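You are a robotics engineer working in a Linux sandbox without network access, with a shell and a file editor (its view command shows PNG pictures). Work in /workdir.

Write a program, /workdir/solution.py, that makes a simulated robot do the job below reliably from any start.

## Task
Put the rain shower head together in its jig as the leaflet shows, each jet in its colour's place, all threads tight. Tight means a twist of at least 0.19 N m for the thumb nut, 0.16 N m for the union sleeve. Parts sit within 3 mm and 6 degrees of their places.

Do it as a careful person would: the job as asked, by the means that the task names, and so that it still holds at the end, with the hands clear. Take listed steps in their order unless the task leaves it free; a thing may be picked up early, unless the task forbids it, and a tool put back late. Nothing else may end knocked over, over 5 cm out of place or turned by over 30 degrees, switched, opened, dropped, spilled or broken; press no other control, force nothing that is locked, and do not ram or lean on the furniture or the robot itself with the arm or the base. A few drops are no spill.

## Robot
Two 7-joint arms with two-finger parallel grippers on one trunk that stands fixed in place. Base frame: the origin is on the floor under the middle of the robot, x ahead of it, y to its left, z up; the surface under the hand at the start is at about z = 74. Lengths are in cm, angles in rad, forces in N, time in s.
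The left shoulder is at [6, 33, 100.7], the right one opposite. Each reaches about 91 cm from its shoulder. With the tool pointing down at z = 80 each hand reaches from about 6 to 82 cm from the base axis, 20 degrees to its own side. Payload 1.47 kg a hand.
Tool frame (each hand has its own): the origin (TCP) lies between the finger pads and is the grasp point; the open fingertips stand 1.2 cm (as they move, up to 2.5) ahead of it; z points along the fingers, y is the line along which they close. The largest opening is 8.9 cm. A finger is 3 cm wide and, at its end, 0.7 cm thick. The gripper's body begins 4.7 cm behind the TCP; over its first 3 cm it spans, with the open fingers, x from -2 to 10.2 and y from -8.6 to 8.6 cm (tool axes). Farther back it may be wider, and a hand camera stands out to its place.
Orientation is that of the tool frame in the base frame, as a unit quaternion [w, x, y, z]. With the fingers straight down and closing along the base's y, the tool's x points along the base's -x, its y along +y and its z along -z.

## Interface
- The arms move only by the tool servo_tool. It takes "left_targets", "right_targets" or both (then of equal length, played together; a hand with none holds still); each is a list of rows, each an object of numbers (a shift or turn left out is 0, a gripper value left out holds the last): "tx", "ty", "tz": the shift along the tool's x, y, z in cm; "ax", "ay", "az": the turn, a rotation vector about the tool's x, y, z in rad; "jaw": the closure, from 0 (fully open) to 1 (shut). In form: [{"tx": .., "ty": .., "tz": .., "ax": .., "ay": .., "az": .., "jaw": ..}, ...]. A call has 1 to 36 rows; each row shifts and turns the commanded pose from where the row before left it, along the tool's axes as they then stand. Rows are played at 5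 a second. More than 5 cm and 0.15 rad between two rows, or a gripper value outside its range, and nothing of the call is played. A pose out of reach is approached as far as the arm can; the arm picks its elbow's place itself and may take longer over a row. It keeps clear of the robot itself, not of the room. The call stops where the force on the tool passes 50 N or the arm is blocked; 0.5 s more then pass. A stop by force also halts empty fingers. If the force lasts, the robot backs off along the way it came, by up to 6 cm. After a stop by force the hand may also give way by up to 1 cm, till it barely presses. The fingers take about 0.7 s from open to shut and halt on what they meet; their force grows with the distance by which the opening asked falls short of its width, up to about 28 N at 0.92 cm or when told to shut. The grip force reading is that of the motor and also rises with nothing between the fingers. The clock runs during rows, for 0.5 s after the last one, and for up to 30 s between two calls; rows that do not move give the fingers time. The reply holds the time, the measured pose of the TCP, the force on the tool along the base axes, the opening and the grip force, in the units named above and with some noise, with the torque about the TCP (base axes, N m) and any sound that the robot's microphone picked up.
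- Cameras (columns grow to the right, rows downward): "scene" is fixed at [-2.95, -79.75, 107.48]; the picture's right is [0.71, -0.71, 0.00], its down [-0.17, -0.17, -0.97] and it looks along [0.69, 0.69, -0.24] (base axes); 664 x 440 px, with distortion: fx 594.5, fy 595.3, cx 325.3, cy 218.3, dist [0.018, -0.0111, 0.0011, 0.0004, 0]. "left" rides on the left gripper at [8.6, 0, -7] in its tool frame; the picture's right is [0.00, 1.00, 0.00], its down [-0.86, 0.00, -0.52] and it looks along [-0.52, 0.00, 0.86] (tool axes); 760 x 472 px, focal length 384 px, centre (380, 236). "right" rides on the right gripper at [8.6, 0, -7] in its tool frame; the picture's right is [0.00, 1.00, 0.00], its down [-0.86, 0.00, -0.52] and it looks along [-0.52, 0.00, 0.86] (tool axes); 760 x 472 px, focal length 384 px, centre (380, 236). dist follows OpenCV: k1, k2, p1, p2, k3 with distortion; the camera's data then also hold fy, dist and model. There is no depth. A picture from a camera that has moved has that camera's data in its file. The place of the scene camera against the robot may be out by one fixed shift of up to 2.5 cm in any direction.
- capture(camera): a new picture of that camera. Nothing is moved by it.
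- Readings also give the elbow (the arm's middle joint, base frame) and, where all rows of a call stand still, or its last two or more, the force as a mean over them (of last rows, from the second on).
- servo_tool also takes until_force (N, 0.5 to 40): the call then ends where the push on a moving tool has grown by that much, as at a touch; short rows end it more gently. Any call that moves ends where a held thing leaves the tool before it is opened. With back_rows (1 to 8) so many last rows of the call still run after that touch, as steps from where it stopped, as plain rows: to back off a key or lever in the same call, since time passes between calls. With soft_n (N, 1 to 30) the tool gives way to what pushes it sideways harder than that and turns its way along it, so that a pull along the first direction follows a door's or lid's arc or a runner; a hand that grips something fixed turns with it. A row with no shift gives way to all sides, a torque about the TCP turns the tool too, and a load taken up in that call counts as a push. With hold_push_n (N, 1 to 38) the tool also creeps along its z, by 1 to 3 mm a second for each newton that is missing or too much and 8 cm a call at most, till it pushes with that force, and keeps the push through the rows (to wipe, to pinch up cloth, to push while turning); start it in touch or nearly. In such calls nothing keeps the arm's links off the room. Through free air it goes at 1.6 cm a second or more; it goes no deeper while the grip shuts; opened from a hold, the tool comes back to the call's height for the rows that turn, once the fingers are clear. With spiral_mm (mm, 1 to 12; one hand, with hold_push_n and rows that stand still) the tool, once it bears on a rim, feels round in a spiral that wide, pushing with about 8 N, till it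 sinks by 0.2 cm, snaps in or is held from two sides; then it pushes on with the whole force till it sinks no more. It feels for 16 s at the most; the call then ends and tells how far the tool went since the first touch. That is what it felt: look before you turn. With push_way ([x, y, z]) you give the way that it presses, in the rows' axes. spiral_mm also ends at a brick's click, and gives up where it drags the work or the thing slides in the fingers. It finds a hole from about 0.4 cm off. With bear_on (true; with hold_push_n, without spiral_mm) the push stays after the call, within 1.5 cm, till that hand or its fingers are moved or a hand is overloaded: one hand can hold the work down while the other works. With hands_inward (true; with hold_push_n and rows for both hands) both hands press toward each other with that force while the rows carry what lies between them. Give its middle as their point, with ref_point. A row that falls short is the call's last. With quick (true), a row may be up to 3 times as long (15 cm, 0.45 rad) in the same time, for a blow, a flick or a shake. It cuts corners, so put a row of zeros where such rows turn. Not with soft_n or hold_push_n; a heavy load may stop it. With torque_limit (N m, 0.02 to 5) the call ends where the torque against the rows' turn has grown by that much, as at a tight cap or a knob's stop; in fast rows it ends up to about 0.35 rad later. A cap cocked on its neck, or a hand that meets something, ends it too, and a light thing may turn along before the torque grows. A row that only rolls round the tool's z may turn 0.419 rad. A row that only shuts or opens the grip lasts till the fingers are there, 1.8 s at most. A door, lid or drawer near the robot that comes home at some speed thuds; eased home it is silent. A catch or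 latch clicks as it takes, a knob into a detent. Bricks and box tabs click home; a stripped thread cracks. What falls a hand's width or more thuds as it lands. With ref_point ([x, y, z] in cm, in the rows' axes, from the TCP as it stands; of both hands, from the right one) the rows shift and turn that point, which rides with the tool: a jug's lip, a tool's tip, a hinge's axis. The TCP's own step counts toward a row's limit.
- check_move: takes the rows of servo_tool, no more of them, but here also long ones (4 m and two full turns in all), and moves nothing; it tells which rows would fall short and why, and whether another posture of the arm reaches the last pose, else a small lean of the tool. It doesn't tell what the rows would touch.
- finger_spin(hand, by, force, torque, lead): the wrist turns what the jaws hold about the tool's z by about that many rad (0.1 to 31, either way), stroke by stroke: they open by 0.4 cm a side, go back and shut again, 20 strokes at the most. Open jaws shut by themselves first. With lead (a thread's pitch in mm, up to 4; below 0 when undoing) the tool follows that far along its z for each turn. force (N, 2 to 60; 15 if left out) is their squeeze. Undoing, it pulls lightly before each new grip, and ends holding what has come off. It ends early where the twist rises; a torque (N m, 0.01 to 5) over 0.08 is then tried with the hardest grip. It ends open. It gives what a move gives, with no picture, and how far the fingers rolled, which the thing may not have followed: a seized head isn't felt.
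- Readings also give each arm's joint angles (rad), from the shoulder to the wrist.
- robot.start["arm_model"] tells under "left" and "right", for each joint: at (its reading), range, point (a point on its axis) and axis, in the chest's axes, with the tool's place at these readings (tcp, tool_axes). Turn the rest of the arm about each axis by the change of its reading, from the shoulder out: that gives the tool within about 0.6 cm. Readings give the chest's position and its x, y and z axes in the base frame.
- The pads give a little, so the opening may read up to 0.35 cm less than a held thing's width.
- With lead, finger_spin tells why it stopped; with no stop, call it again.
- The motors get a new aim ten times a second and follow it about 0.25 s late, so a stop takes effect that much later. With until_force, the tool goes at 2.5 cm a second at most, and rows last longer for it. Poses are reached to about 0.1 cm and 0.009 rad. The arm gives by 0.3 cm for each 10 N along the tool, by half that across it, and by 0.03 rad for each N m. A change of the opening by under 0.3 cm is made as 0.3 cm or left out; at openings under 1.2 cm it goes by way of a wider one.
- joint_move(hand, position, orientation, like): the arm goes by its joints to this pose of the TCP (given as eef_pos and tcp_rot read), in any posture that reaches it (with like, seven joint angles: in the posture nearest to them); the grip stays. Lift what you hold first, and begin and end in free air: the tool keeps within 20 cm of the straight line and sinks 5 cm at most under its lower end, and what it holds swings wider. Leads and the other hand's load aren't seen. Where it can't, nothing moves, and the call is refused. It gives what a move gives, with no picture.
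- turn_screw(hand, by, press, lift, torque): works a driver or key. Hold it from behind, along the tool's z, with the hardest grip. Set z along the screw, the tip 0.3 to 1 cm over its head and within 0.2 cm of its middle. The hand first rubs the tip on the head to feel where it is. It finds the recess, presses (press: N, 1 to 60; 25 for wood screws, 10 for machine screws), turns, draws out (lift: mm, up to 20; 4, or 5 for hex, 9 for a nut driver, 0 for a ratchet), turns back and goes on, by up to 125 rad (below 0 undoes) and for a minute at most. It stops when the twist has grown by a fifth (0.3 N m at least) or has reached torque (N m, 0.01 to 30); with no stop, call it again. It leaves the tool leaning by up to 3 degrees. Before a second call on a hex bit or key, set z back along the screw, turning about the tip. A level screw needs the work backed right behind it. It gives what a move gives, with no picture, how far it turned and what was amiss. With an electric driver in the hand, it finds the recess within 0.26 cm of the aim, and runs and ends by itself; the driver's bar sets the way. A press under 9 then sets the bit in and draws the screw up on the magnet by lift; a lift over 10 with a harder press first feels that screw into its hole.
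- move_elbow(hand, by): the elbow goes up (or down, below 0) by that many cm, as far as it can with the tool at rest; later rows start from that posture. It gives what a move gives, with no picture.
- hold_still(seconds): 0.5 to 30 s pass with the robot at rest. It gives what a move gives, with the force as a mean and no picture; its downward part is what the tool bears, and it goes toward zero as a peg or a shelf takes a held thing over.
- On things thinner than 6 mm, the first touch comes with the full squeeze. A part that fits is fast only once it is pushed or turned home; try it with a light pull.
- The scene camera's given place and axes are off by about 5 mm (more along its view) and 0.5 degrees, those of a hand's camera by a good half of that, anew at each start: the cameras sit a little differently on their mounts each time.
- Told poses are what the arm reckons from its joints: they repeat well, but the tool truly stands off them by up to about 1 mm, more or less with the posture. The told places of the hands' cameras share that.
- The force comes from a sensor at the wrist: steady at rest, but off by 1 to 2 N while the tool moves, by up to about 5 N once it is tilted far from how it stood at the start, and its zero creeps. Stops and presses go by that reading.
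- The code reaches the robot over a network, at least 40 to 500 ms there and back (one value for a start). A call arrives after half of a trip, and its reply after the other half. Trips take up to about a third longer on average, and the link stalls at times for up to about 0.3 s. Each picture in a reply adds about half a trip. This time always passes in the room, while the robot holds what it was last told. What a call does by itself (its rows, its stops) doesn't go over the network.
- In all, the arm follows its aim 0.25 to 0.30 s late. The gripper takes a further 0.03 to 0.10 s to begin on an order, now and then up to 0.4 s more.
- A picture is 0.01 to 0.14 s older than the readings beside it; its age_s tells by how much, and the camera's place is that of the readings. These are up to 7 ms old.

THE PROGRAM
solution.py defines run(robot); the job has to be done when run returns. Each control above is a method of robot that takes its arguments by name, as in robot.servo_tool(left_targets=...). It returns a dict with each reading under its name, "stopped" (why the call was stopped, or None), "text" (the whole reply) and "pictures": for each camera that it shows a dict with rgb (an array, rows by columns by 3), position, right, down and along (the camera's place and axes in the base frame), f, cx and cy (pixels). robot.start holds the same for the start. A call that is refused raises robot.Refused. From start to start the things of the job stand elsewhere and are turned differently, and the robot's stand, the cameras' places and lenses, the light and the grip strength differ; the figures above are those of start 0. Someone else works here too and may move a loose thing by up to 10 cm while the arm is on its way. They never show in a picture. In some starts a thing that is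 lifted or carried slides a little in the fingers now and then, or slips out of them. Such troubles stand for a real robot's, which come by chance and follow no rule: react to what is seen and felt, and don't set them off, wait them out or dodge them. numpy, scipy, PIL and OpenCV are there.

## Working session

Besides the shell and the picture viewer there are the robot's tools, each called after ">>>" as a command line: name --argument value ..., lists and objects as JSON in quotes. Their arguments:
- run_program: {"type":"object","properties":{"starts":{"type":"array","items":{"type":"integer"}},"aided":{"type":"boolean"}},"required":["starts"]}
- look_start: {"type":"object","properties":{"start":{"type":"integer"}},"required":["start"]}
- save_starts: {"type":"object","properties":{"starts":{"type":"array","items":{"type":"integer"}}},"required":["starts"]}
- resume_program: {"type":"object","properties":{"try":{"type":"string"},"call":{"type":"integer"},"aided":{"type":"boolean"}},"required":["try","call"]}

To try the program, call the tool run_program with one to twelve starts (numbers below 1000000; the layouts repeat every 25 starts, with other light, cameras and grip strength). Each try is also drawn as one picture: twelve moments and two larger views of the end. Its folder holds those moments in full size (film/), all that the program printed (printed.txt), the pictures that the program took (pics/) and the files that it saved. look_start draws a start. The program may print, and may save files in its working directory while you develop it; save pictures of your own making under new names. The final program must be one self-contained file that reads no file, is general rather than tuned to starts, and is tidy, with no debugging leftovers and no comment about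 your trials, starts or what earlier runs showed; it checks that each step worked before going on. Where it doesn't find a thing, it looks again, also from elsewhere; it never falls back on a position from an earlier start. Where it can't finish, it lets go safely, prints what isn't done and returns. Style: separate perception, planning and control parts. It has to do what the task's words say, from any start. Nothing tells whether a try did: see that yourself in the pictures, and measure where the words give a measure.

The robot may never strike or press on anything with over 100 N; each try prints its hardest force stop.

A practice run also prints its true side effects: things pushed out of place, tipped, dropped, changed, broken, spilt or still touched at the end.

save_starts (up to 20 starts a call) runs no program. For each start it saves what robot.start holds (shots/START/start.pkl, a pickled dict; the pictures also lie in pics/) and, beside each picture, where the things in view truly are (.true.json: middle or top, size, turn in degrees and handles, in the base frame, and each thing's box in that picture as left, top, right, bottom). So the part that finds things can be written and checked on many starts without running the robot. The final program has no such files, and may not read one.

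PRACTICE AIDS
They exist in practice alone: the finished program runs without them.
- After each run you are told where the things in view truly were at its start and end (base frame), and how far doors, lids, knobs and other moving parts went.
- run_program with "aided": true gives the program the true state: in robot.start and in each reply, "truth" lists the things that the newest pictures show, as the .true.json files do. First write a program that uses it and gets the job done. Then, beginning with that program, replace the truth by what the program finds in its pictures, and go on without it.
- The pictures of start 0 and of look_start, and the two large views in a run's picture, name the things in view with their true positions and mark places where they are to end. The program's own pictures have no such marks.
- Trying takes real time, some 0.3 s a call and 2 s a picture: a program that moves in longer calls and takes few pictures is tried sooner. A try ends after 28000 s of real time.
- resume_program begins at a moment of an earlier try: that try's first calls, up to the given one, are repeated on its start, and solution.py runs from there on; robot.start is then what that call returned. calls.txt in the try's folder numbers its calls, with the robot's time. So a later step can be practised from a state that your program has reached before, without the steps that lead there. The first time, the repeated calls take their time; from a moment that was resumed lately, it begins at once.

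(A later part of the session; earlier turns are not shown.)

View /tmp/c.png

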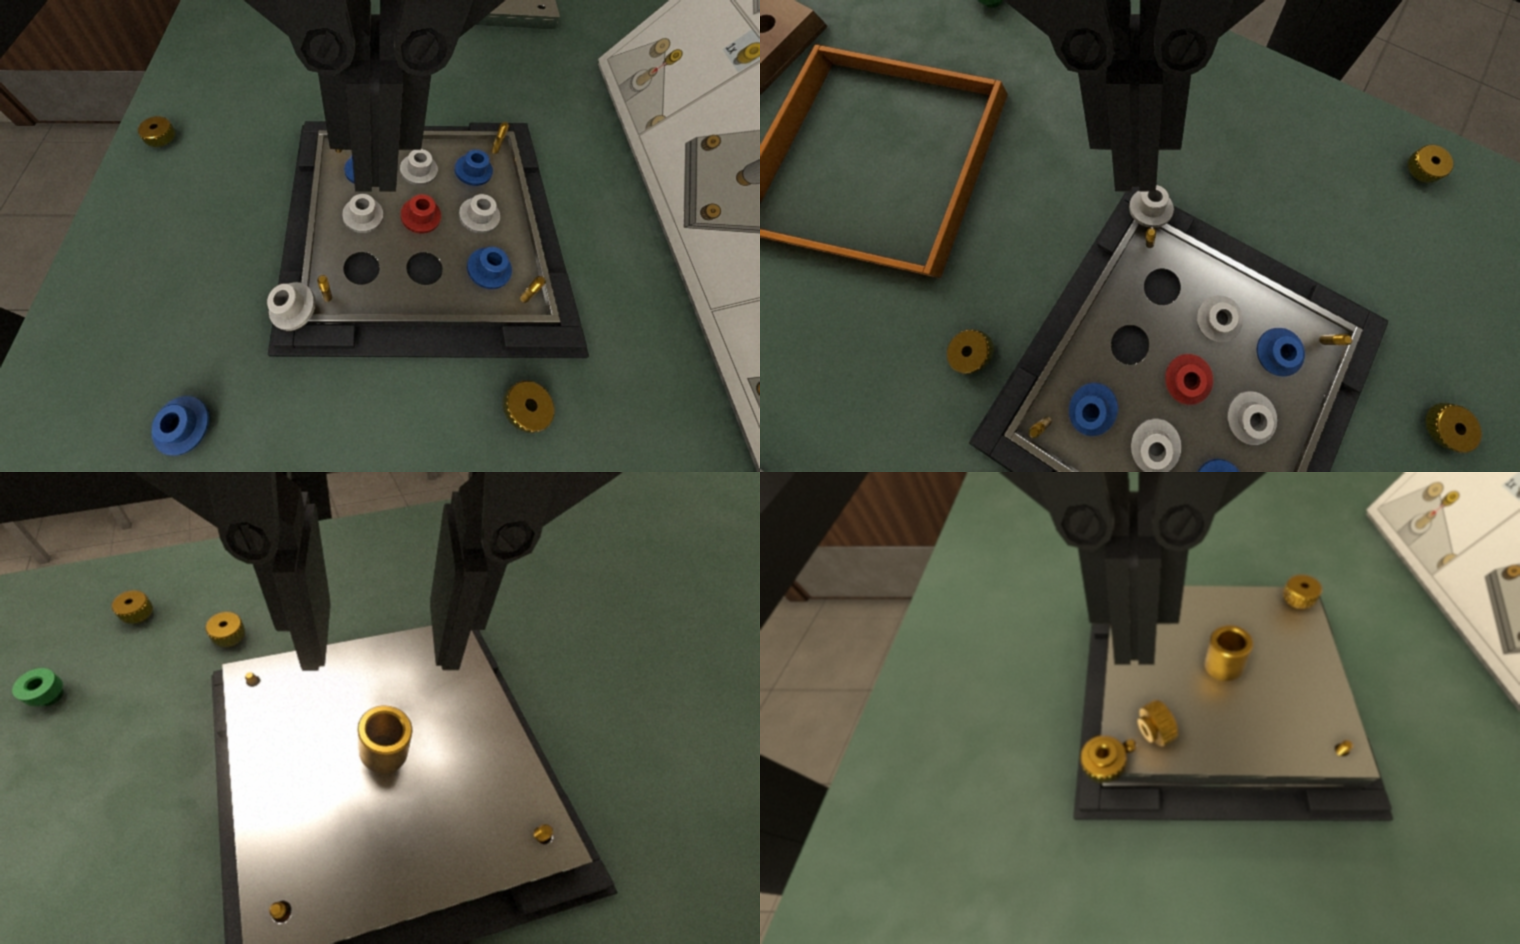

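```bash
cd /workdir && wc -l src/*.py && cat build.sh && cat src/1_models.py src/2_perception.py
```

```text
  264 src/1_models.py
  369 src/2_perception.py
  106 src/3_scene.py
  370 src/4_planning.py
  149 src/5_control.py
  322 src/6_job.py
   77 src/9_dev.py
   10 src/x1.py
   15 src/x2.py
   13 src/x3.py
 1695 total
#!/bin/bash
# usage: build.sh [dev [experiment.py]]
cd /workdir; cat src/[1-8]_*.py > solution.py
[ -n "$1" ] && cat src/9_dev.py >> solution.py
[ -n "$2" ] && cat src/$2 >> solution.py
python3 -c "import solution" && wc -l solution.py
"""Assembles the rain shower head in its jig with two arms and their hand cameras.

The file has five parts: models of the things, perception, planning, control and
the job itself. Lengths are in cm, angles in rad, forces in N and torques in N m.
"""
import itertools
from contextlib import suppress
from dataclasses import dataclass

import cv2
import numpy as np
from scipy.ndimage import map_coordinates, maximum_filter
from scipy.spatial.transform import Rotation

# =============================================================================
# Models
# =============================================================================

DEG = np.pi / 180
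UP = np.array([0.0, 0.0, 1.0])
TABLE_Z = 74.0
MAX_OPENING = 8.89
LEAFLET_HALF, LEAFLET_HEIGHT, LEAFLET_SLOPE = 21.0, 27.0, 63 * DEG


def unit(v):
    v = np.asarray(v, float)
    return v / np.maximum(np.linalg.norm(v, axis=-1, keepdims=True), 1e-9)


def xyz(x, y, z):
    return np.stack(np.broadcast_arrays(x, y, z), axis=-1).astype(float)


def turn(vector):
    return Rotation.from_rotvec(vector).as_matrix()


def heading(yaw):
    return xyz(np.cos(yaw), np.sin(yaw), 0)


def bearing(v):
    return np.arctan2(v[1], v[0])


def wrap(angle, period=2 * np.pi):
    return (angle + period / 2) % period - period / 2


def flat_distance(a, b):
    return float(np.hypot(a[0] - b[0], a[1] - b[1]))


class Pose:
    """A rigid placement: calling it maps points from its own frame to the outer one."""

    def __init__(self, p, R=None):
        self.p = np.array(p, float)
        self.R = np.eye(3) if R is None else R

    def __call__(self, points):
        return np.asarray(points) @ self.R.T + self.p

    def __matmul__(self, other):
        return Pose(self(other.p), self.R @ other.R)

    def inverse(self):
        return Pose(-self.p @ self.R, self.R.T)

    def shifted(self, by):
        return Pose(self.p + by, self.R)

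    def raised(self, by):
        return self.shifted(by * UP)

    def turned(self, vector, about):
        R = turn(vector)
        return Pose(about + R @ (self.p - about), R @ self.R)

    def levelled(self):
        """The nearest pose whose z axis points straight up."""
        return self.turned(unit(np.cross(self.axis, UP)) * self.tilt, self.p)

    @property
    def axis(self):
        return self.R[:, 2]

    @property
    def tilt(self):
        return float(np.arccos(np.clip(self.R[2, 2], -1, 1)))

    @property
    def yaw(self):
        return bearing(self.R[:, 0])


def circle(radius, z, x=0.0, y=0.0):
    """Edge elements of a level circle: rows of a point and its tangent."""
    a = np.linspace(0, 2 * np.pi, int(14 + 14 * radius), endpoint=False)
    return np.hstack([radius * heading(a) + [x, y, z], heading(a + np.pi / 2)])


def line(start, end, step=0.3):
    start, end = np.asarray(start, float), np.asarray(end, float)
    n = max(1, int(np.linalg.norm(end - start) / step))
    points = start + np.outer((np.arange(n) + 0.5) / n, end - start)
    return np.hstack([points, np.tile(unit(end - start), (n, 1))])


def corners(half, z=0.0):
    return xyz(half * np.array([1, -1, -1, 1]), half * np.array([1, 1, -1, -1]), z)


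def square(half, z):
    c = corners(half, z)
    return np.vstack([line(c[i - 1], c[i], 0.6) for i in range(4)])


@dataclass
class Hold:
    """Where a part is gripped: its width there, and two heights over its foot."""
    width: float
    lowest: float           # of the finger pads
    pinch: float            # of the middle of the gripped face


class Round:
    """A turned part, standing on its foot at the origin: cylinders (radius, from, to)."""

    def __init__(self, name, colour, sections, bores=(0, 0), ball=None, rests=(), steady=0.0, hold=None):
        self.name, self.colour, self.sections, self.hold = name, colour, sections, hold
        self.steady = steady        # let go within this tilt, it falls back on its foot
        self.ball = ball            # radius and height of a spherical section
        self.rests = rests          # tilts at which it can lie on a level surface
        self.height = sections[-1][2]
        self.middle = UP * self.height / 2
        self._z = np.arange(-0.1, self.height + 0.1, 0.02)
        self._r = np.full_like(self._z, -1.0)
        for r, z0, z1 in sections:
            self._r[(self._z > z0 + 0.02) & (self._z < z1 - 0.02)] = r
        if ball:
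            bulge = ball[0] ** 2 - (self._z - ball[1]) ** 2
            self._r = np.where(bulge > 0, np.maximum(self._r, np.sqrt(abs(bulge))), self._r)
        self.radius = self._r.max()
        radii = [0] + [r for r, _, _ in sections] + [0]
        rims = [circle(r, z) for r, z in zip(bores, (0, self.height)) if r]
        for i, (r, z0, z1) in enumerate(sections):
            rims += [circle(r, z) for z, beside in ((z0, radii[i]), (z1, radii[i + 2])) if r > beside]
        self._rims = np.vstack(rims)
        ends = ((sections[0][0], bores[0], 0), (sections[-1][0], bores[1], self.height))
        self._skin = np.vstack([circle((r + bore) / 2, z) for r, bore, z in ends]
                               + [circle(r, (z0 + z1) / 2) for r, z0, z1 in sections])[:, :3]

    def _in_sight(self, points, eye):
        steps = np.geomspace(0.08, 5.0, 26)[:, None, None]
        way = points + steps * unit(eye - points)
        inside = np.hypot(way[..., 0], way[..., 1]) < np.interp(way[..., 2], self._z, self._r) - 0.03
        return ~inside.any(axis=0)

    def edges(self, eye):
        """The rims and outlines that show from eye."""
        found = [self._rims]
        for (r, z0, z1), side in itertools.product(self.sections, (-1, 1)):
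            if np.hypot(*eye[:2]) > r + 0.15 * abs(eye[2]):
                at = r * heading(bearing(eye) + side * np.arccos(r / np.hypot(*eye[:2])))
                found.append(line(at + z0 * UP, at + z1 * UP))
        if self.ball:
            facing = Rotation.align_vectors([eye - self.ball[1] * UP], [UP])[0].as_matrix()
            ring = circle(self.ball[0], 0)
            found.append(np.hstack([ring[:, :3] @ facing.T + self.ball[1] * UP, ring[:, 3:] @ facing.T]))
        found = np.vstack(found)
        return found[self._in_sight(found[:, :3], eye)]

    def skin(self, eye):
        """Surface points that show the part's colour from eye."""
        return self._skin[self._in_sight(self._skin, eye)]

    def depth(self, tilt):
        """How far the lowest point lies under the middle at this tilt."""
        solid = self._r > 0
        along = (self.middle[2] - self._z[solid]) * np.cos(tilt) + 0.03 * abs(np.cos(tilt))
        return float((along + self._r[solid] * np.sin(tilt)).max())

    def resting(self, middle, floor, tilt=0.0, yaw=0.0):
        """The pose on a level floor, with the top leaning toward yaw."""
        R = turn(yaw * UP) @ turn([0, tilt, 0])
        return Pose([middle[0], middle[1], floor + self.depth(tilt)] - R @ self.middle, R)


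class Flat:
    """A square part: fixed edges, and round posts that stand on it."""

    def __init__(self, name, colour, half, height, rims, skin, posts=(), hold=None):
        self.name, self.colour, self.half, self.height, self.hold = name, colour, half, height, hold
        self.middle = UP * height / 2
        self._rims, self._skin, self._posts = np.vstack(rims), skin, posts

    def edges(self, eye):
        return np.vstack([self._rims] + [post.edges(eye - at) + [*at, 0, 0, 0] for post, at in self._posts])

    def skin(self, eye):
        return self._skin


def jet(name, colour):
    return Round(name, colour, [(1.12, 0, 0.6), (1.45, 0.6, 0.85), (0.88, 0.85, 2.05)], (0.48, 0.48),
                 rests=(61 * DEG, 115 * DEG), steady=32 * DEG, hold=Hold(1.76, 1.05, 1.55))


RAIN_JET, MIST_JET, MASSAGE_JET = jet("rain jet", "blue"), jet("mist jet", "white"), jet("massage jet", "red")
NUT = Round("thumb nut", "gold", [(0.9, 0, 0.4), (1.24, 0.4, 1.5)], (0.3, 0.3),
            rests=(90 * DEG,), steady=32 * DEG, hold=Hold(2.54, 0.28, 0.95))
LIMITER = Round("flow limiter", "green", [(0.81, 0, 0.7), (1.25, 0.7, 1.6)], (0.45, 0.47),
                rests=(58 * DEG, 90 * DEG), steady=22 * DEG, hold=Hold(2.5, 0.8, 1.15))
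BALL_JOINT = Round("ball joint", "gold", [(0.38, 0, 0.5), (0.74, 1.0, 4.7)], (0, 0.57), ball=(1.06, 1.35),
                   rests=(96 * DEG,), hold=Hold(1.46, 3.0, 3.8))
SLEEVE = Round("union sleeve", "steel", [(1.75, 0, 3.5)], (1.35, 0.875),
               rests=(90 * DEG,), steady=22 * DEG, hold=Hold(3.5, 1.5, 2.3))
FILTER = Round("inlet filter", "gold", [(0.47, 0, 1.03), (0.92, 1.03, 2.0)], (0, 0.38),
               rests=(64 * DEG, 90 * DEG), steady=5 * DEG, hold=Hold(1.9, 1.1, 1.5))
KIT = {RAIN_JET: 4, MIST_JET: 4, MASSAGE_JET: 1, NUT: 4, LIMITER: 1, BALL_JOINT: 1, SLEEVE: 1, FILTER: 1}

# The face plate's frame has its origin in the middle of its upper face.
PLATE_LEVEL = 0.95          # that face over the table
RIM_HEIGHT = 0.6
JIG_HALF = 9.4
HOLE_PITCH, HOLE_RADIUS = 4.2, 1.19
HOLES = [xyz(i, k, 0) * HOLE_PITCH for i in (1, 0, -1) for k in (1, 0, -1)]
JET_FOR_HOLE = [(MASSAGE_JET, MIST_JET, RAIN_JET)[np.count_nonzero(hole)] for hole in HOLES]
SEAL_WALL = 7.22            # from the seal frame's middle to the middle of a wall
STUD_FEET = corners(6.3)
STUD = Round("stud", "gold", [(0.27, 0, 3.05)])
STUD_END = Round("stud end", "gold", [(0.28, 0, 1.0)])
SPIGOT = Round("spigot", "gold", [(1.31, 0, 2.43)], (0, 0.89))
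PIPE_END = Round("pipe end", "gold", [(0.73, 0, 1.0)], (0, 0.56))
STUD_POSTS = [(STUD, foot) for foot in STUD_FEET]
STUD_SKIN = np.vstack([STUD_FEET + z * UP for z in (2.3, 2.6, 2.9)])

COVER = Flat("back cover", "steel", 8.0, 1.34, [square(8.0, 1.34)] + [circle(0.4, 1.34, *at[:2]) for at in STUD_FEET],
             square(7.0, 1.34)[::3, :3], [(SPIGOT, 1.34 * UP)], Hold(2.6, 1.7, 2.7))
SEAL = Flat("seal frame", "orange", 7.45, 1.6, [square(7.45, 1.6), square(7.0, 1.6)], square(SEAL_WALL, 1.6)[:, :3],
            hold=Hold(0.45, 0.75, 1.2))


def face_plate(filled=()):
    """The face plate as it looks with jets in the holes of these numbers."""
    rims = [circle(1.45, 0.3, *at[:2]) if i in filled else circle(HOLE_RADIUS, 0, *at[:2])
            for i, at in enumerate(HOLES)]
    return Flat("face plate", "gold", 8.0, 0.0, rims, STUD_SKIN, STUD_POSTS)


def fingertip(opening):
    """How far the fingertips stand ahead of the TCP; they swing on links 5.5 cm long."""
    return np.sqrt(5.5 ** 2 - (opening / 2 - 0.9) ** 2) - 2.98


def finger_blocks(opening):
    """The corners of the convex pieces of both fingers, in the tool frame."""
    pieces = [(1.5, 0.0, 4.2, 0.7, 0.7), (0.6, 0.8, 4.2, 1.35, 1.35), (1.9, 4.1, 7.5, 1.2, 4.2)]
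    return [np.array([[x, side * (opening / 2 + y), fingertip(opening) - back]
                      for back, thick in ((front, thin), (rear, thick))
                      for y in (0, thick) for x in (-half, half)])
            for side in (-1, 1) for half, front, rear, thin, thick in pieces]


# =============================================================================
# Perception
# =============================================================================

CAMERA_IN_TOOL = Pose([8.63, 0, -7.0], turn([0, -31.15 * DEG, 0]) @ turn(90 * DEG * UP))
CELL = 0.4                  # of the maps seen from above
MAP_X, MAP_Y = np.meshgrid(np.arange(20, 112, CELL), np.arange(-76, 76, CELL), indexing="ij")


def ramp(value, zero, one):
    return np.clip((value - zero) / (one - zero), 0, 1)


# How well a pixel shows a colour, from its redness, blueness and brightness
# (all logarithmic, and taken against the table's).
COLOURS = {
    "table": lambda r, b, v: ramp(np.hypot(r, b), 0.13, 0.07),
    "blue": lambda r, b, v: ramp(b - r, 0.2, 0.45),
    "red": lambda r, b, v: ramp(r, 0.45, 0.7) * ramp(b, -0.35, -0.2),
    "green": lambda r, b, v: ramp(r, -0.1, -0.25) * ramp(b, 0.05, -0.1),
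    "gold": lambda r, b, v: ramp(b - 0.3 * np.maximum(v, 0), -0.18, -0.35) * ramp(r, -0.05, 0.1),
    "orange": lambda r, b, v: ramp(r + 0.3 * b, 0.22, 0.32) * ramp(b, -0.2, -0.35),
    "white": lambda r, b, v: ramp(np.hypot(r - 0.19, b - 0.13), 0.19, 0.12) * ramp(v, -0.4, 0.0),
    "steel": lambda r, b, v: ramp(np.hypot(r - 0.2, b - 0.07), 0.2, 0.14),
    "black": lambda r, b, v: ramp(v, -0.3, -0.55) * ramp(np.hypot(r, b), 0.07, 0.13),
}


class Camera:
    """What has been learnt about one hand camera."""

    def __init__(self):
        self.mount = np.zeros(6)    # its shift and turn from the told place, in its own axes
        self.offset = np.zeros(3)   # from its arm's reckoning to the frame that both arms share
        self.table_tone = np.array([-0.14, -0.22, 4.6], np.float32)


class View:
    """A hand camera's picture, with its geometry and its colour and edge maps."""

    def __init__(self, picture, camera, opening):
        self.camera = camera
        self.told = Pose(picture["position"], np.column_stack([picture[k] for k in ("right", "down", "along")]))
        self.f = picture["f"]
        self.centre = np.array([picture["cx"], picture["cy"]]) - 0.5
        self.rgb = cv2.GaussianBlur(np.asarray(picture["rgb"], np.float32), (0, 0), 0.8)
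        log = np.log(self.rgb + 12)
        tone = np.dstack([log[..., 0] - log[..., 1], log[..., 2] - log[..., 1], log[..., 1]])
        sample = tone[::4, ::4].reshape(-1, 3)
        table = sample[np.linalg.norm(sample[:, :2] - camera.table_tone[:2], axis=1) < 0.13]
        if len(table) > 0.1 * len(sample):
            camera.table_tone = np.median(table, axis=0)
        self.tone = tone - camera.table_tone
        gx, gy = (cv2.Sobel(log, cv2.CV_32F, *order, scale=1 / 8) for order in ((1, 0), (0, 1)))
        xx, yy, xy = (gx * gx).sum(2), (gy * gy).sum(2), (gx * gy).sum(2)
        self.grain = np.dstack([xx - yy, 2 * xy]) / (xx + yy + 0.05 ** 2)[..., None]
        self.clear = np.zeros(tone.shape[:2], np.uint8)
        self.clear[3:-3, 3:-3] = 1
        for block in finger_blocks(opening):
            self.hide(self.tool(block), 3 if camera.mount.any() else 24)

    @property
    def pose(self):
        return self.told.shifted(self.camera.offset) @ Pose(self.camera.mount[:3], turn(self.camera.mount[3:]))

    @property
    def tool(self):
        return self.told.shifted(self.camera.offset) @ CAMERA_IN_TOOL.inverse()

    def project(self, points):
        local = self.pose.inverse()(points)
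        return self.f * local[..., :2] / np.maximum(local[..., 2:], 0.5) + self.centre

    def on_level(self, pixels, z):
        """Where the rays through these pixels meet the level z."""
        pose = self.pose
        rays = np.insert((pixels - self.centre) / self.f, 2, 1, axis=-1) @ pose.R.T
        return pose.p + rays * (z - pose.p[2]) / np.minimum(rays[..., 2:], -0.05)

    def hide(self, points, margin):
        """Leaves the outline of these points, and margin pixels round it, out of account."""
        hull = cv2.convexHull(self.project(points).round().astype(np.int32))
        cv2.fillConvexPoly(self.clear, hull, 0)
        cv2.polylines(self.clear, [hull], True, 0, 2 * margin)

    def at(self, pixels):
        """The index of the nearest pixels; what lies outside falls on the unclear border."""
        rows, cols = self.clear.shape
        return (np.clip(pixels[..., 1] + 0.5, 0, rows - 1).astype(int),
                np.clip(pixels[..., 0] + 0.5, 0, cols - 1).astype(int))

    def sees(self, points):
        return self.clear[self.at(self.project(points))] > 0

    def colour(self, name, index=Ellipsis):
        return COLOURS[name](*np.moveaxis(self.tone[index], -1, 0))

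    def outline(self, shape, pose):
        """The shape's visible edge points, with their pixels and normals in the picture."""
        edges = shape.edges(pose.inverse()(self.pose.p))
        points = pose(edges[:, :3])
        pixels = self.project(points)
        along = unit(self.project(points + 0.01 * edges[:, 3:] @ pose.R.T) - pixels)
        return points, pixels, along[:, ::-1] * [1, -1]

    def nearest_edges(self, pixels, normals, reach):
        """How far along each normal the picture has an edge, and a weight for it."""
        steps = np.arange(-reach - 0.75, reach + 0.8, 0.25)
        way = pixels[:, None] + normals[:, None] * steps[:, None]
        values = np.stack([map_coordinates(self.rgb[..., c], [way[..., 1], way[..., 0]], order=1, mode="nearest")
                           for c in range(3)], axis=-1)
        rise = np.linalg.norm(values[:, 6:] - values[:, :-6], axis=-1)
        steps = steps[3:-3]
        peak = np.zeros_like(rise, bool)
        peak[:, 1:-1] = (rise[:, 1:-1] >= rise[:, :-2]) & (rise[:, 1:-1] > rise[:, 2:])
        contrast = peak * rise / (values[:, 3:-3].mean(-1) + 25)
        best = (contrast * np.exp(-0.7 * (steps / reach) ** 2)).argmax(axis=1)
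        weight = ramp(contrast[np.arange(len(best)), best], 0.04, 0.2) * self.clear[self.at(pixels)]
        return steps[best], weight


def match(shape, pose, views, shifts=np.zeros((1, 3)), by_colour=False):
    """How well the views show the shape at pose (0 to 1), for each of the shifts. Glare and
    shade change a part's colour, so that counts in full only where parts are to be told apart."""
    edge, edge_count, tint, tint_count = np.zeros((4, len(shifts)))
    needed = 1.0
    for view in views:
        points, _, normals = view.outline(shape, pose)
        index = view.at(view.project(points + shifts[:, None]))
        doubled = np.column_stack([normals[:, 0] ** 2 - normals[:, 1] ** 2, 2 * normals[:, 0] * normals[:, 1]])
        edge += ((view.grain[index] * doubled).sum(-1) * view.clear[index]).sum(-1)
        edge_count += view.clear[index].sum(-1)
        needed = max(needed, min(0.6 * len(points), 60))
        skin = pose(shape.skin(pose.inverse()(view.pose.p)))
        index = view.at(view.project(skin + shifts[:, None]))
        tint += (view.colour(shape.colour, index) * view.clear[index]).sum(-1)
        tint_count += view.clear[index].sum(-1)
    colour = ramp(tint / np.maximum(tint_count, 1), 0.1, 0.5)
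    return edge / np.maximum(edge_count, needed) * (colour if by_colour else 0.8 + 0.2 * colour)


def slide(shape, pose, views, reach, step, by_colour=False):
    """The best match, and its pose, among level shifts of up to reach."""
    ticks = np.arange(-reach, reach + step / 2, step)
    shifts = xyz(*np.meshgrid(ticks, ticks), 0).reshape(-1, 3)
    scores = match(shape, pose, views, shifts, by_colour)
    return float(scores.max()), pose.shifted(shifts[scores.argmax()])


def edge_equations(shape, pose, view, reach):
    """The misfit of each edge element, its weight, and how it changes with a shift and
    turn of the shape (base axes, about its middle) and of the camera (its own axes)."""
    points, pixels, normals = view.outline(shape, pose)
    misfit, weight = view.nearest_edges(pixels, normals, reach)
    local = view.pose.inverse()(points)
    pull = view.f / local[:, 2:] * np.column_stack([normals, -(normals * local[:, :2]).sum(1) / local[:, 2]])
    pull_base = pull @ view.pose.R.T
    by_shape = np.hstack([pull_base, np.cross(points - pose(shape.middle), pull_base)])
    return misfit, weight, by_shape, -np.hstack([pull, np.cross(local, pull)])


def robust_step(jacobian, misfit, weight, moved, play, tolerance):
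    """A least-squares step that discounts outliers and keeps moved + step near 0, within play."""
    step = np.zeros(len(play))
    for _ in range(6):
        w = 0.25 * weight / (1 + ((misfit - jacobian @ step) / tolerance) ** 2)
        step = np.linalg.solve((jacobian.T * w) @ jacobian + np.diag(play ** -2.0),
                               jacobian.T @ (w * misfit) - moved / play ** 2)
    return step


def fit(shape, pose, views, play, axes=np.eye(3), reaches=(4, 3, 2, 2)):
    """Draws the shape's edges onto the views'. play tells how far the pose may be out:
    three shifts and three turns along the given axes."""
    basis = np.kron(np.eye(2), axes)
    play, moved = np.maximum(play, 1e-5), np.zeros(6)
    for reach in reaches:
        misfit, weight, jacobian, _ = map(np.concatenate, zip(*(edge_equations(shape, pose, v, reach) for v in views)))
        step = robust_step(jacobian @ basis, misfit, weight, moved, play, 0.3 * reach)
        moved += step
        step = basis @ step
        pose = pose.turned(step[3:], pose(shape.middle)).shifted(step[:3])
    return pose


def calibrate(camera, views, plate):
    """Finds how the camera sits on its mount from views of the empty face plate,
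    taken from several sides. Returns the plate's pose as that arm has it."""
    shape = face_plate()
    play = np.array([1, 1, 0.3, 1e-5, 1e-5, 0.1] + [0.4] * 3 + [0.01] * 3)
    holes = np.array(HOLES)
    targets = []
    for view in views:
        own = slide(shape, plate, [view], 1.5, 0.1)[1]
        own = fit(shape, own, [view], [1, 1, 1, 0.01, 0.01, 0.1], reaches=(7, 5, 3, 2))
        targets.append(view.project(own(holes)))
    for reach in (None, None, 3, 2, 2):
        rows = []
        for view, target in zip(views, targets):
            if reach:
                rows.append(edge_equations(shape, plate, view, reach))
                continue
            points, _, normals = view.outline(shape, plate)
            nearest = np.linalg.norm(points[:, None] - plate(holes), axis=-1)
            misfit = ((target - view.project(plate(holes)))[nearest.argmin(1)] * normals).sum(1)
            rows.append((misfit, 1.0 * (nearest.min(1) < 1.5), *edge_equations(shape, plate, view, 1)[2:]))
        misfit, weight, by_shape, by_camera = map(np.concatenate, zip(*rows))
        step = robust_step(np.hstack([by_shape, by_camera]), misfit, weight,
                           np.r_[np.zeros(6), camera.mount], play, 0.6 if reach else 50)
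        plate = plate.turned(step[3:6], plate.p).shifted(step[:3])
        camera.mount += step[6:]
    return plate


def from_above(views, colour, z):
    """A map of how well the views show the colour at level z, and of how many see each cell."""
    total, count = np.zeros((2, *MAP_X.shape), np.float32)
    for view in views:
        index = view.at(view.project(xyz(MAP_X, MAP_Y, z)))
        total += view.colour(colour, index) * view.clear[index]
        count += view.clear[index]
    return total / np.maximum(count, 1), count


def find_pattern(views, z, bands, size=15):
    """The best pose for a pattern at level z. bands: (colour, weight, test), where test picks
    the cells, by their offsets from the pattern's origin, that count for that colour."""
    maps = {colour: from_above(views, colour, z)[0] for colour, _, _ in bands}
    ticks = np.arange(-int(size / CELL), int(size / CELL) + 1) * CELL
    x, y = np.meshgrid(ticks, ticks, indexing="ij")
    best_score, best_pose = -np.inf, None
    for yaw in np.arange(-45, 45, 2.5) * DEG:
        u, v = x * np.cos(yaw) + y * np.sin(yaw), y * np.cos(yaw) - x * np.sin(yaw)
        score = 0
        for colour, weight, test in bands:
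            cells = test(u, v).astype(np.float32)
            score = score + cv2.filter2D(maps[colour], -1, weight * cells / cells.sum(), borderType=cv2.BORDER_CONSTANT)
        if score.max() > best_score:
            cell = score.argmax()
            best_score, best_pose = score.max(), Pose([MAP_X.flat[cell], MAP_Y.flat[cell], z], turn(yaw * UP))
    return best_score, best_pose


def band(inner, outer):
    return lambda u, v: (np.maximum(abs(u), abs(v)) >= inner) & (np.maximum(abs(u), abs(v)) <= outer)


def strip(near, far, inner, outer):
    return lambda u, v: (u >= near) & (u <= far) & (abs(v) >= inner) & (abs(v) <= outer)


def in_holes(u, v):
    return band(0, 6)(u, v) & (np.hypot(wrap(u, HOLE_PITCH), wrap(v, HOLE_PITCH)) < 1.0)


PATTERNS = {
    "face plate": [("black", 1, band(8.2, 9.2)), ("black", 1, in_holes), ("black", -2, band(5.8, 7.2)),
                   ("table", 0.5, band(10.2, 11)), ("table", -1, band(0, 9))],
    "seal frame": [("orange", 2, band(6.9, 7.6)), ("orange", -1, band(4.8, 5.8)), ("orange", -1, band(8.6, 9.6))],
    "back cover": [("steel", 1, band(4, 7.8)), ("black", -1, band(4, 9.6)), ("table", 1, band(8.4, 9.6)),
                   ("gold", 0.7, band(0, 1.2))],
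    "leaflet": [("white", 1, strip(0, 1.5, 0, LEAFLET_HALF)), ("table", -1, strip(0, 3, 0, LEAFLET_HALF)),
                ("table", 2, strip(-2, 0, 0, LEAFLET_HALF)),
                ("table", 0.3, strip(0, 2, LEAFLET_HALF, LEAFLET_HALF + 3))],
}
LEVEL_PLAY = np.array([1, 1, 0.03, 0, 0, 0.2])
FREE_PLAY = np.array([1, 1, 1, 0.5, 0.5, 0.5])
SURE, LIKELY = 0.55, 0.38   # scores of a match


@dataclass(eq=False)
class Thing:
    """A part where it was last seen."""
    shape: object
    pose: Pose
    score: float = 1.0

    @property
    def middle(self):
        return self.pose(self.shape.middle)

    @property
    def upright(self):
        return self.pose.tilt < 8 * DEG


def settle(shape, pose, views, reach, play=LEVEL_PLAY, axes=np.eye(3), by_colour=False):
    """The shape as the views show it within reach of pose."""
    pose = fit(shape, slide(shape, pose, views, reach, max(0.04, reach / 10), by_colour)[1], views, play, axes)
    return Thing(shape, pose, float(match(shape, pose, views, by_colour=by_colour)[0]))


def find_held(held, view):
    """The held part as the view shows it in the tool frame. Between the pads it can
    only have slid along them, and turned about the line along which they close."""
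    shape, pose, axes = held.shape, view.tool @ held.pose, view.tool.R
    ticks = np.arange(-0.9, 0.95, 0.1)
    x, z = (grid.ravel() for grid in np.meshgrid(ticks, ticks))
    shifts = xyz(x, 0, z) @ axes.T
    guesses = []
    for angle in np.arange(-32, 33, 4) * DEG:
        turned = pose.turned(angle * axes[:, 1], view.tool([0, 0, 2.0]))
        scores = match(shape, turned, [view], shifts) * (1 - 0.2 * np.hypot(x, z) - 0.4 * abs(angle))
        guesses.append((scores.max(), turned.shifted(shifts[scores.argmax()])))
    pose = max(guesses, key=lambda guess: guess[0])[1]
    pose = fit(shape, pose, [view], [0.1, 0.05, 0.1, 0.01, 0.06, 0.01], axes)
    return Thing(shape, view.tool.inverse() @ pose, float(match(shape, pose, [view])[0]))


def find_flat(shape, views, level):
    """The best candidate for a square part whose origin is at this level."""
    pose = find_pattern(views, level + 0.7 * shape.height, PATTERNS[shape.name])[1]
    return settle(shape, pose.raised(-0.7 * shape.height), views, 0.8, by_colour=True)


def find_leaflet(views):
    """The middle of the leaflet's lower edge, with x pointing under it, or None."""
    score, pose = find_pattern(views, TABLE_Z, PATTERNS["leaflet"], LEAFLET_HALF + 4)
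    return pose if score > 1.6 else None


def find_table(views):
    """A map of the table top."""
    tint, count = from_above(views, "table", TABLE_Z)
    green = cv2.morphologyEx((tint * count > 0.7).astype(np.uint8), cv2.MORPH_OPEN, np.ones((9, 9)))
    return cv2.fillConvexPoly(np.zeros_like(green), cv2.convexHull(cv2.findNonZero(green)), 1)


def find_clutter(views, bare):
    """The middle, yaw and half sizes of each large patch that isn't table where it should be bare."""
    tint, count = from_above(views, "table", TABLE_Z + 1)
    patches = cv2.morphologyEx(((tint < 0.4) & (count > 1) & bare).astype(np.uint8), cv2.MORPH_OPEN, np.ones((5, 5)))
    found = []
    for contour in cv2.findContours(patches.T.copy(), cv2.RETR_EXTERNAL, cv2.CHAIN_APPROX_SIMPLE)[0]:
        middle, size, angle = cv2.minAreaRect(contour)
        if 25 < cv2.contourArea(contour) * CELL ** 2 < 400:
            found.append((np.array(middle) * CELL + [MAP_X[0, 0], MAP_Y[0, 0]], angle * DEG,
                          (np.array(size) + 1.5) * CELL / 2))
    return found


def spots(views, colour, z):
    """The places at level z where the views show a patch of the colour, the plainest first."""
    tint = from_above(views, colour, z)[0]
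    blob = cv2.GaussianBlur(tint, (0, 0), 0.8 / CELL) - cv2.GaussianBlur(tint, (0, 0), 3.0 / CELL)
    peaks = (blob == maximum_filter(blob, 7)) & (blob > 0.12)
    return xyz(MAP_X[peaks], MAP_Y[peaks], z)[np.argsort(-blob[peaks])]


def best_views(views, point, count=3):
    """The nearest of the views that show the point and what is round it."""
    showing = [view for view in views if view.sees(point + corners(1.0)).sum() >= 3]
    return sorted(showing, key=lambda view: np.linalg.norm(view.pose.p - point))[:count]


def find_standing(shape, spot, floor, views):
    return settle(shape, shape.resting(spot, floor), views, 1.5 if shape.height > 3 else 1.0, by_colour=True)


def find_fallen(shape, spot, floor, views):
    """The best match near spot among all the ways in which a round part can come to rest."""
    poses = [shape.resting(spot, floor, tilt) for tilt in (0, np.pi)]
    poses += [shape.resting(spot, floor, tilt, yaw) for tilt in shape.rests for yaw in np.arange(0, 360, 20) * DEG]
    ranked = sorted((slide(shape, pose, views, 1.2, 0.15, True) for pose in poses), key=lambda found: -found[0])
    play = np.array([1, 1, 0.05, 0.03, 0.03, 0.5])
    return max((settle(shape, pose, views, 0.12, play, by_colour=True) for _, pose in ranked[:6]),
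               key=lambda thing: thing.score)
```

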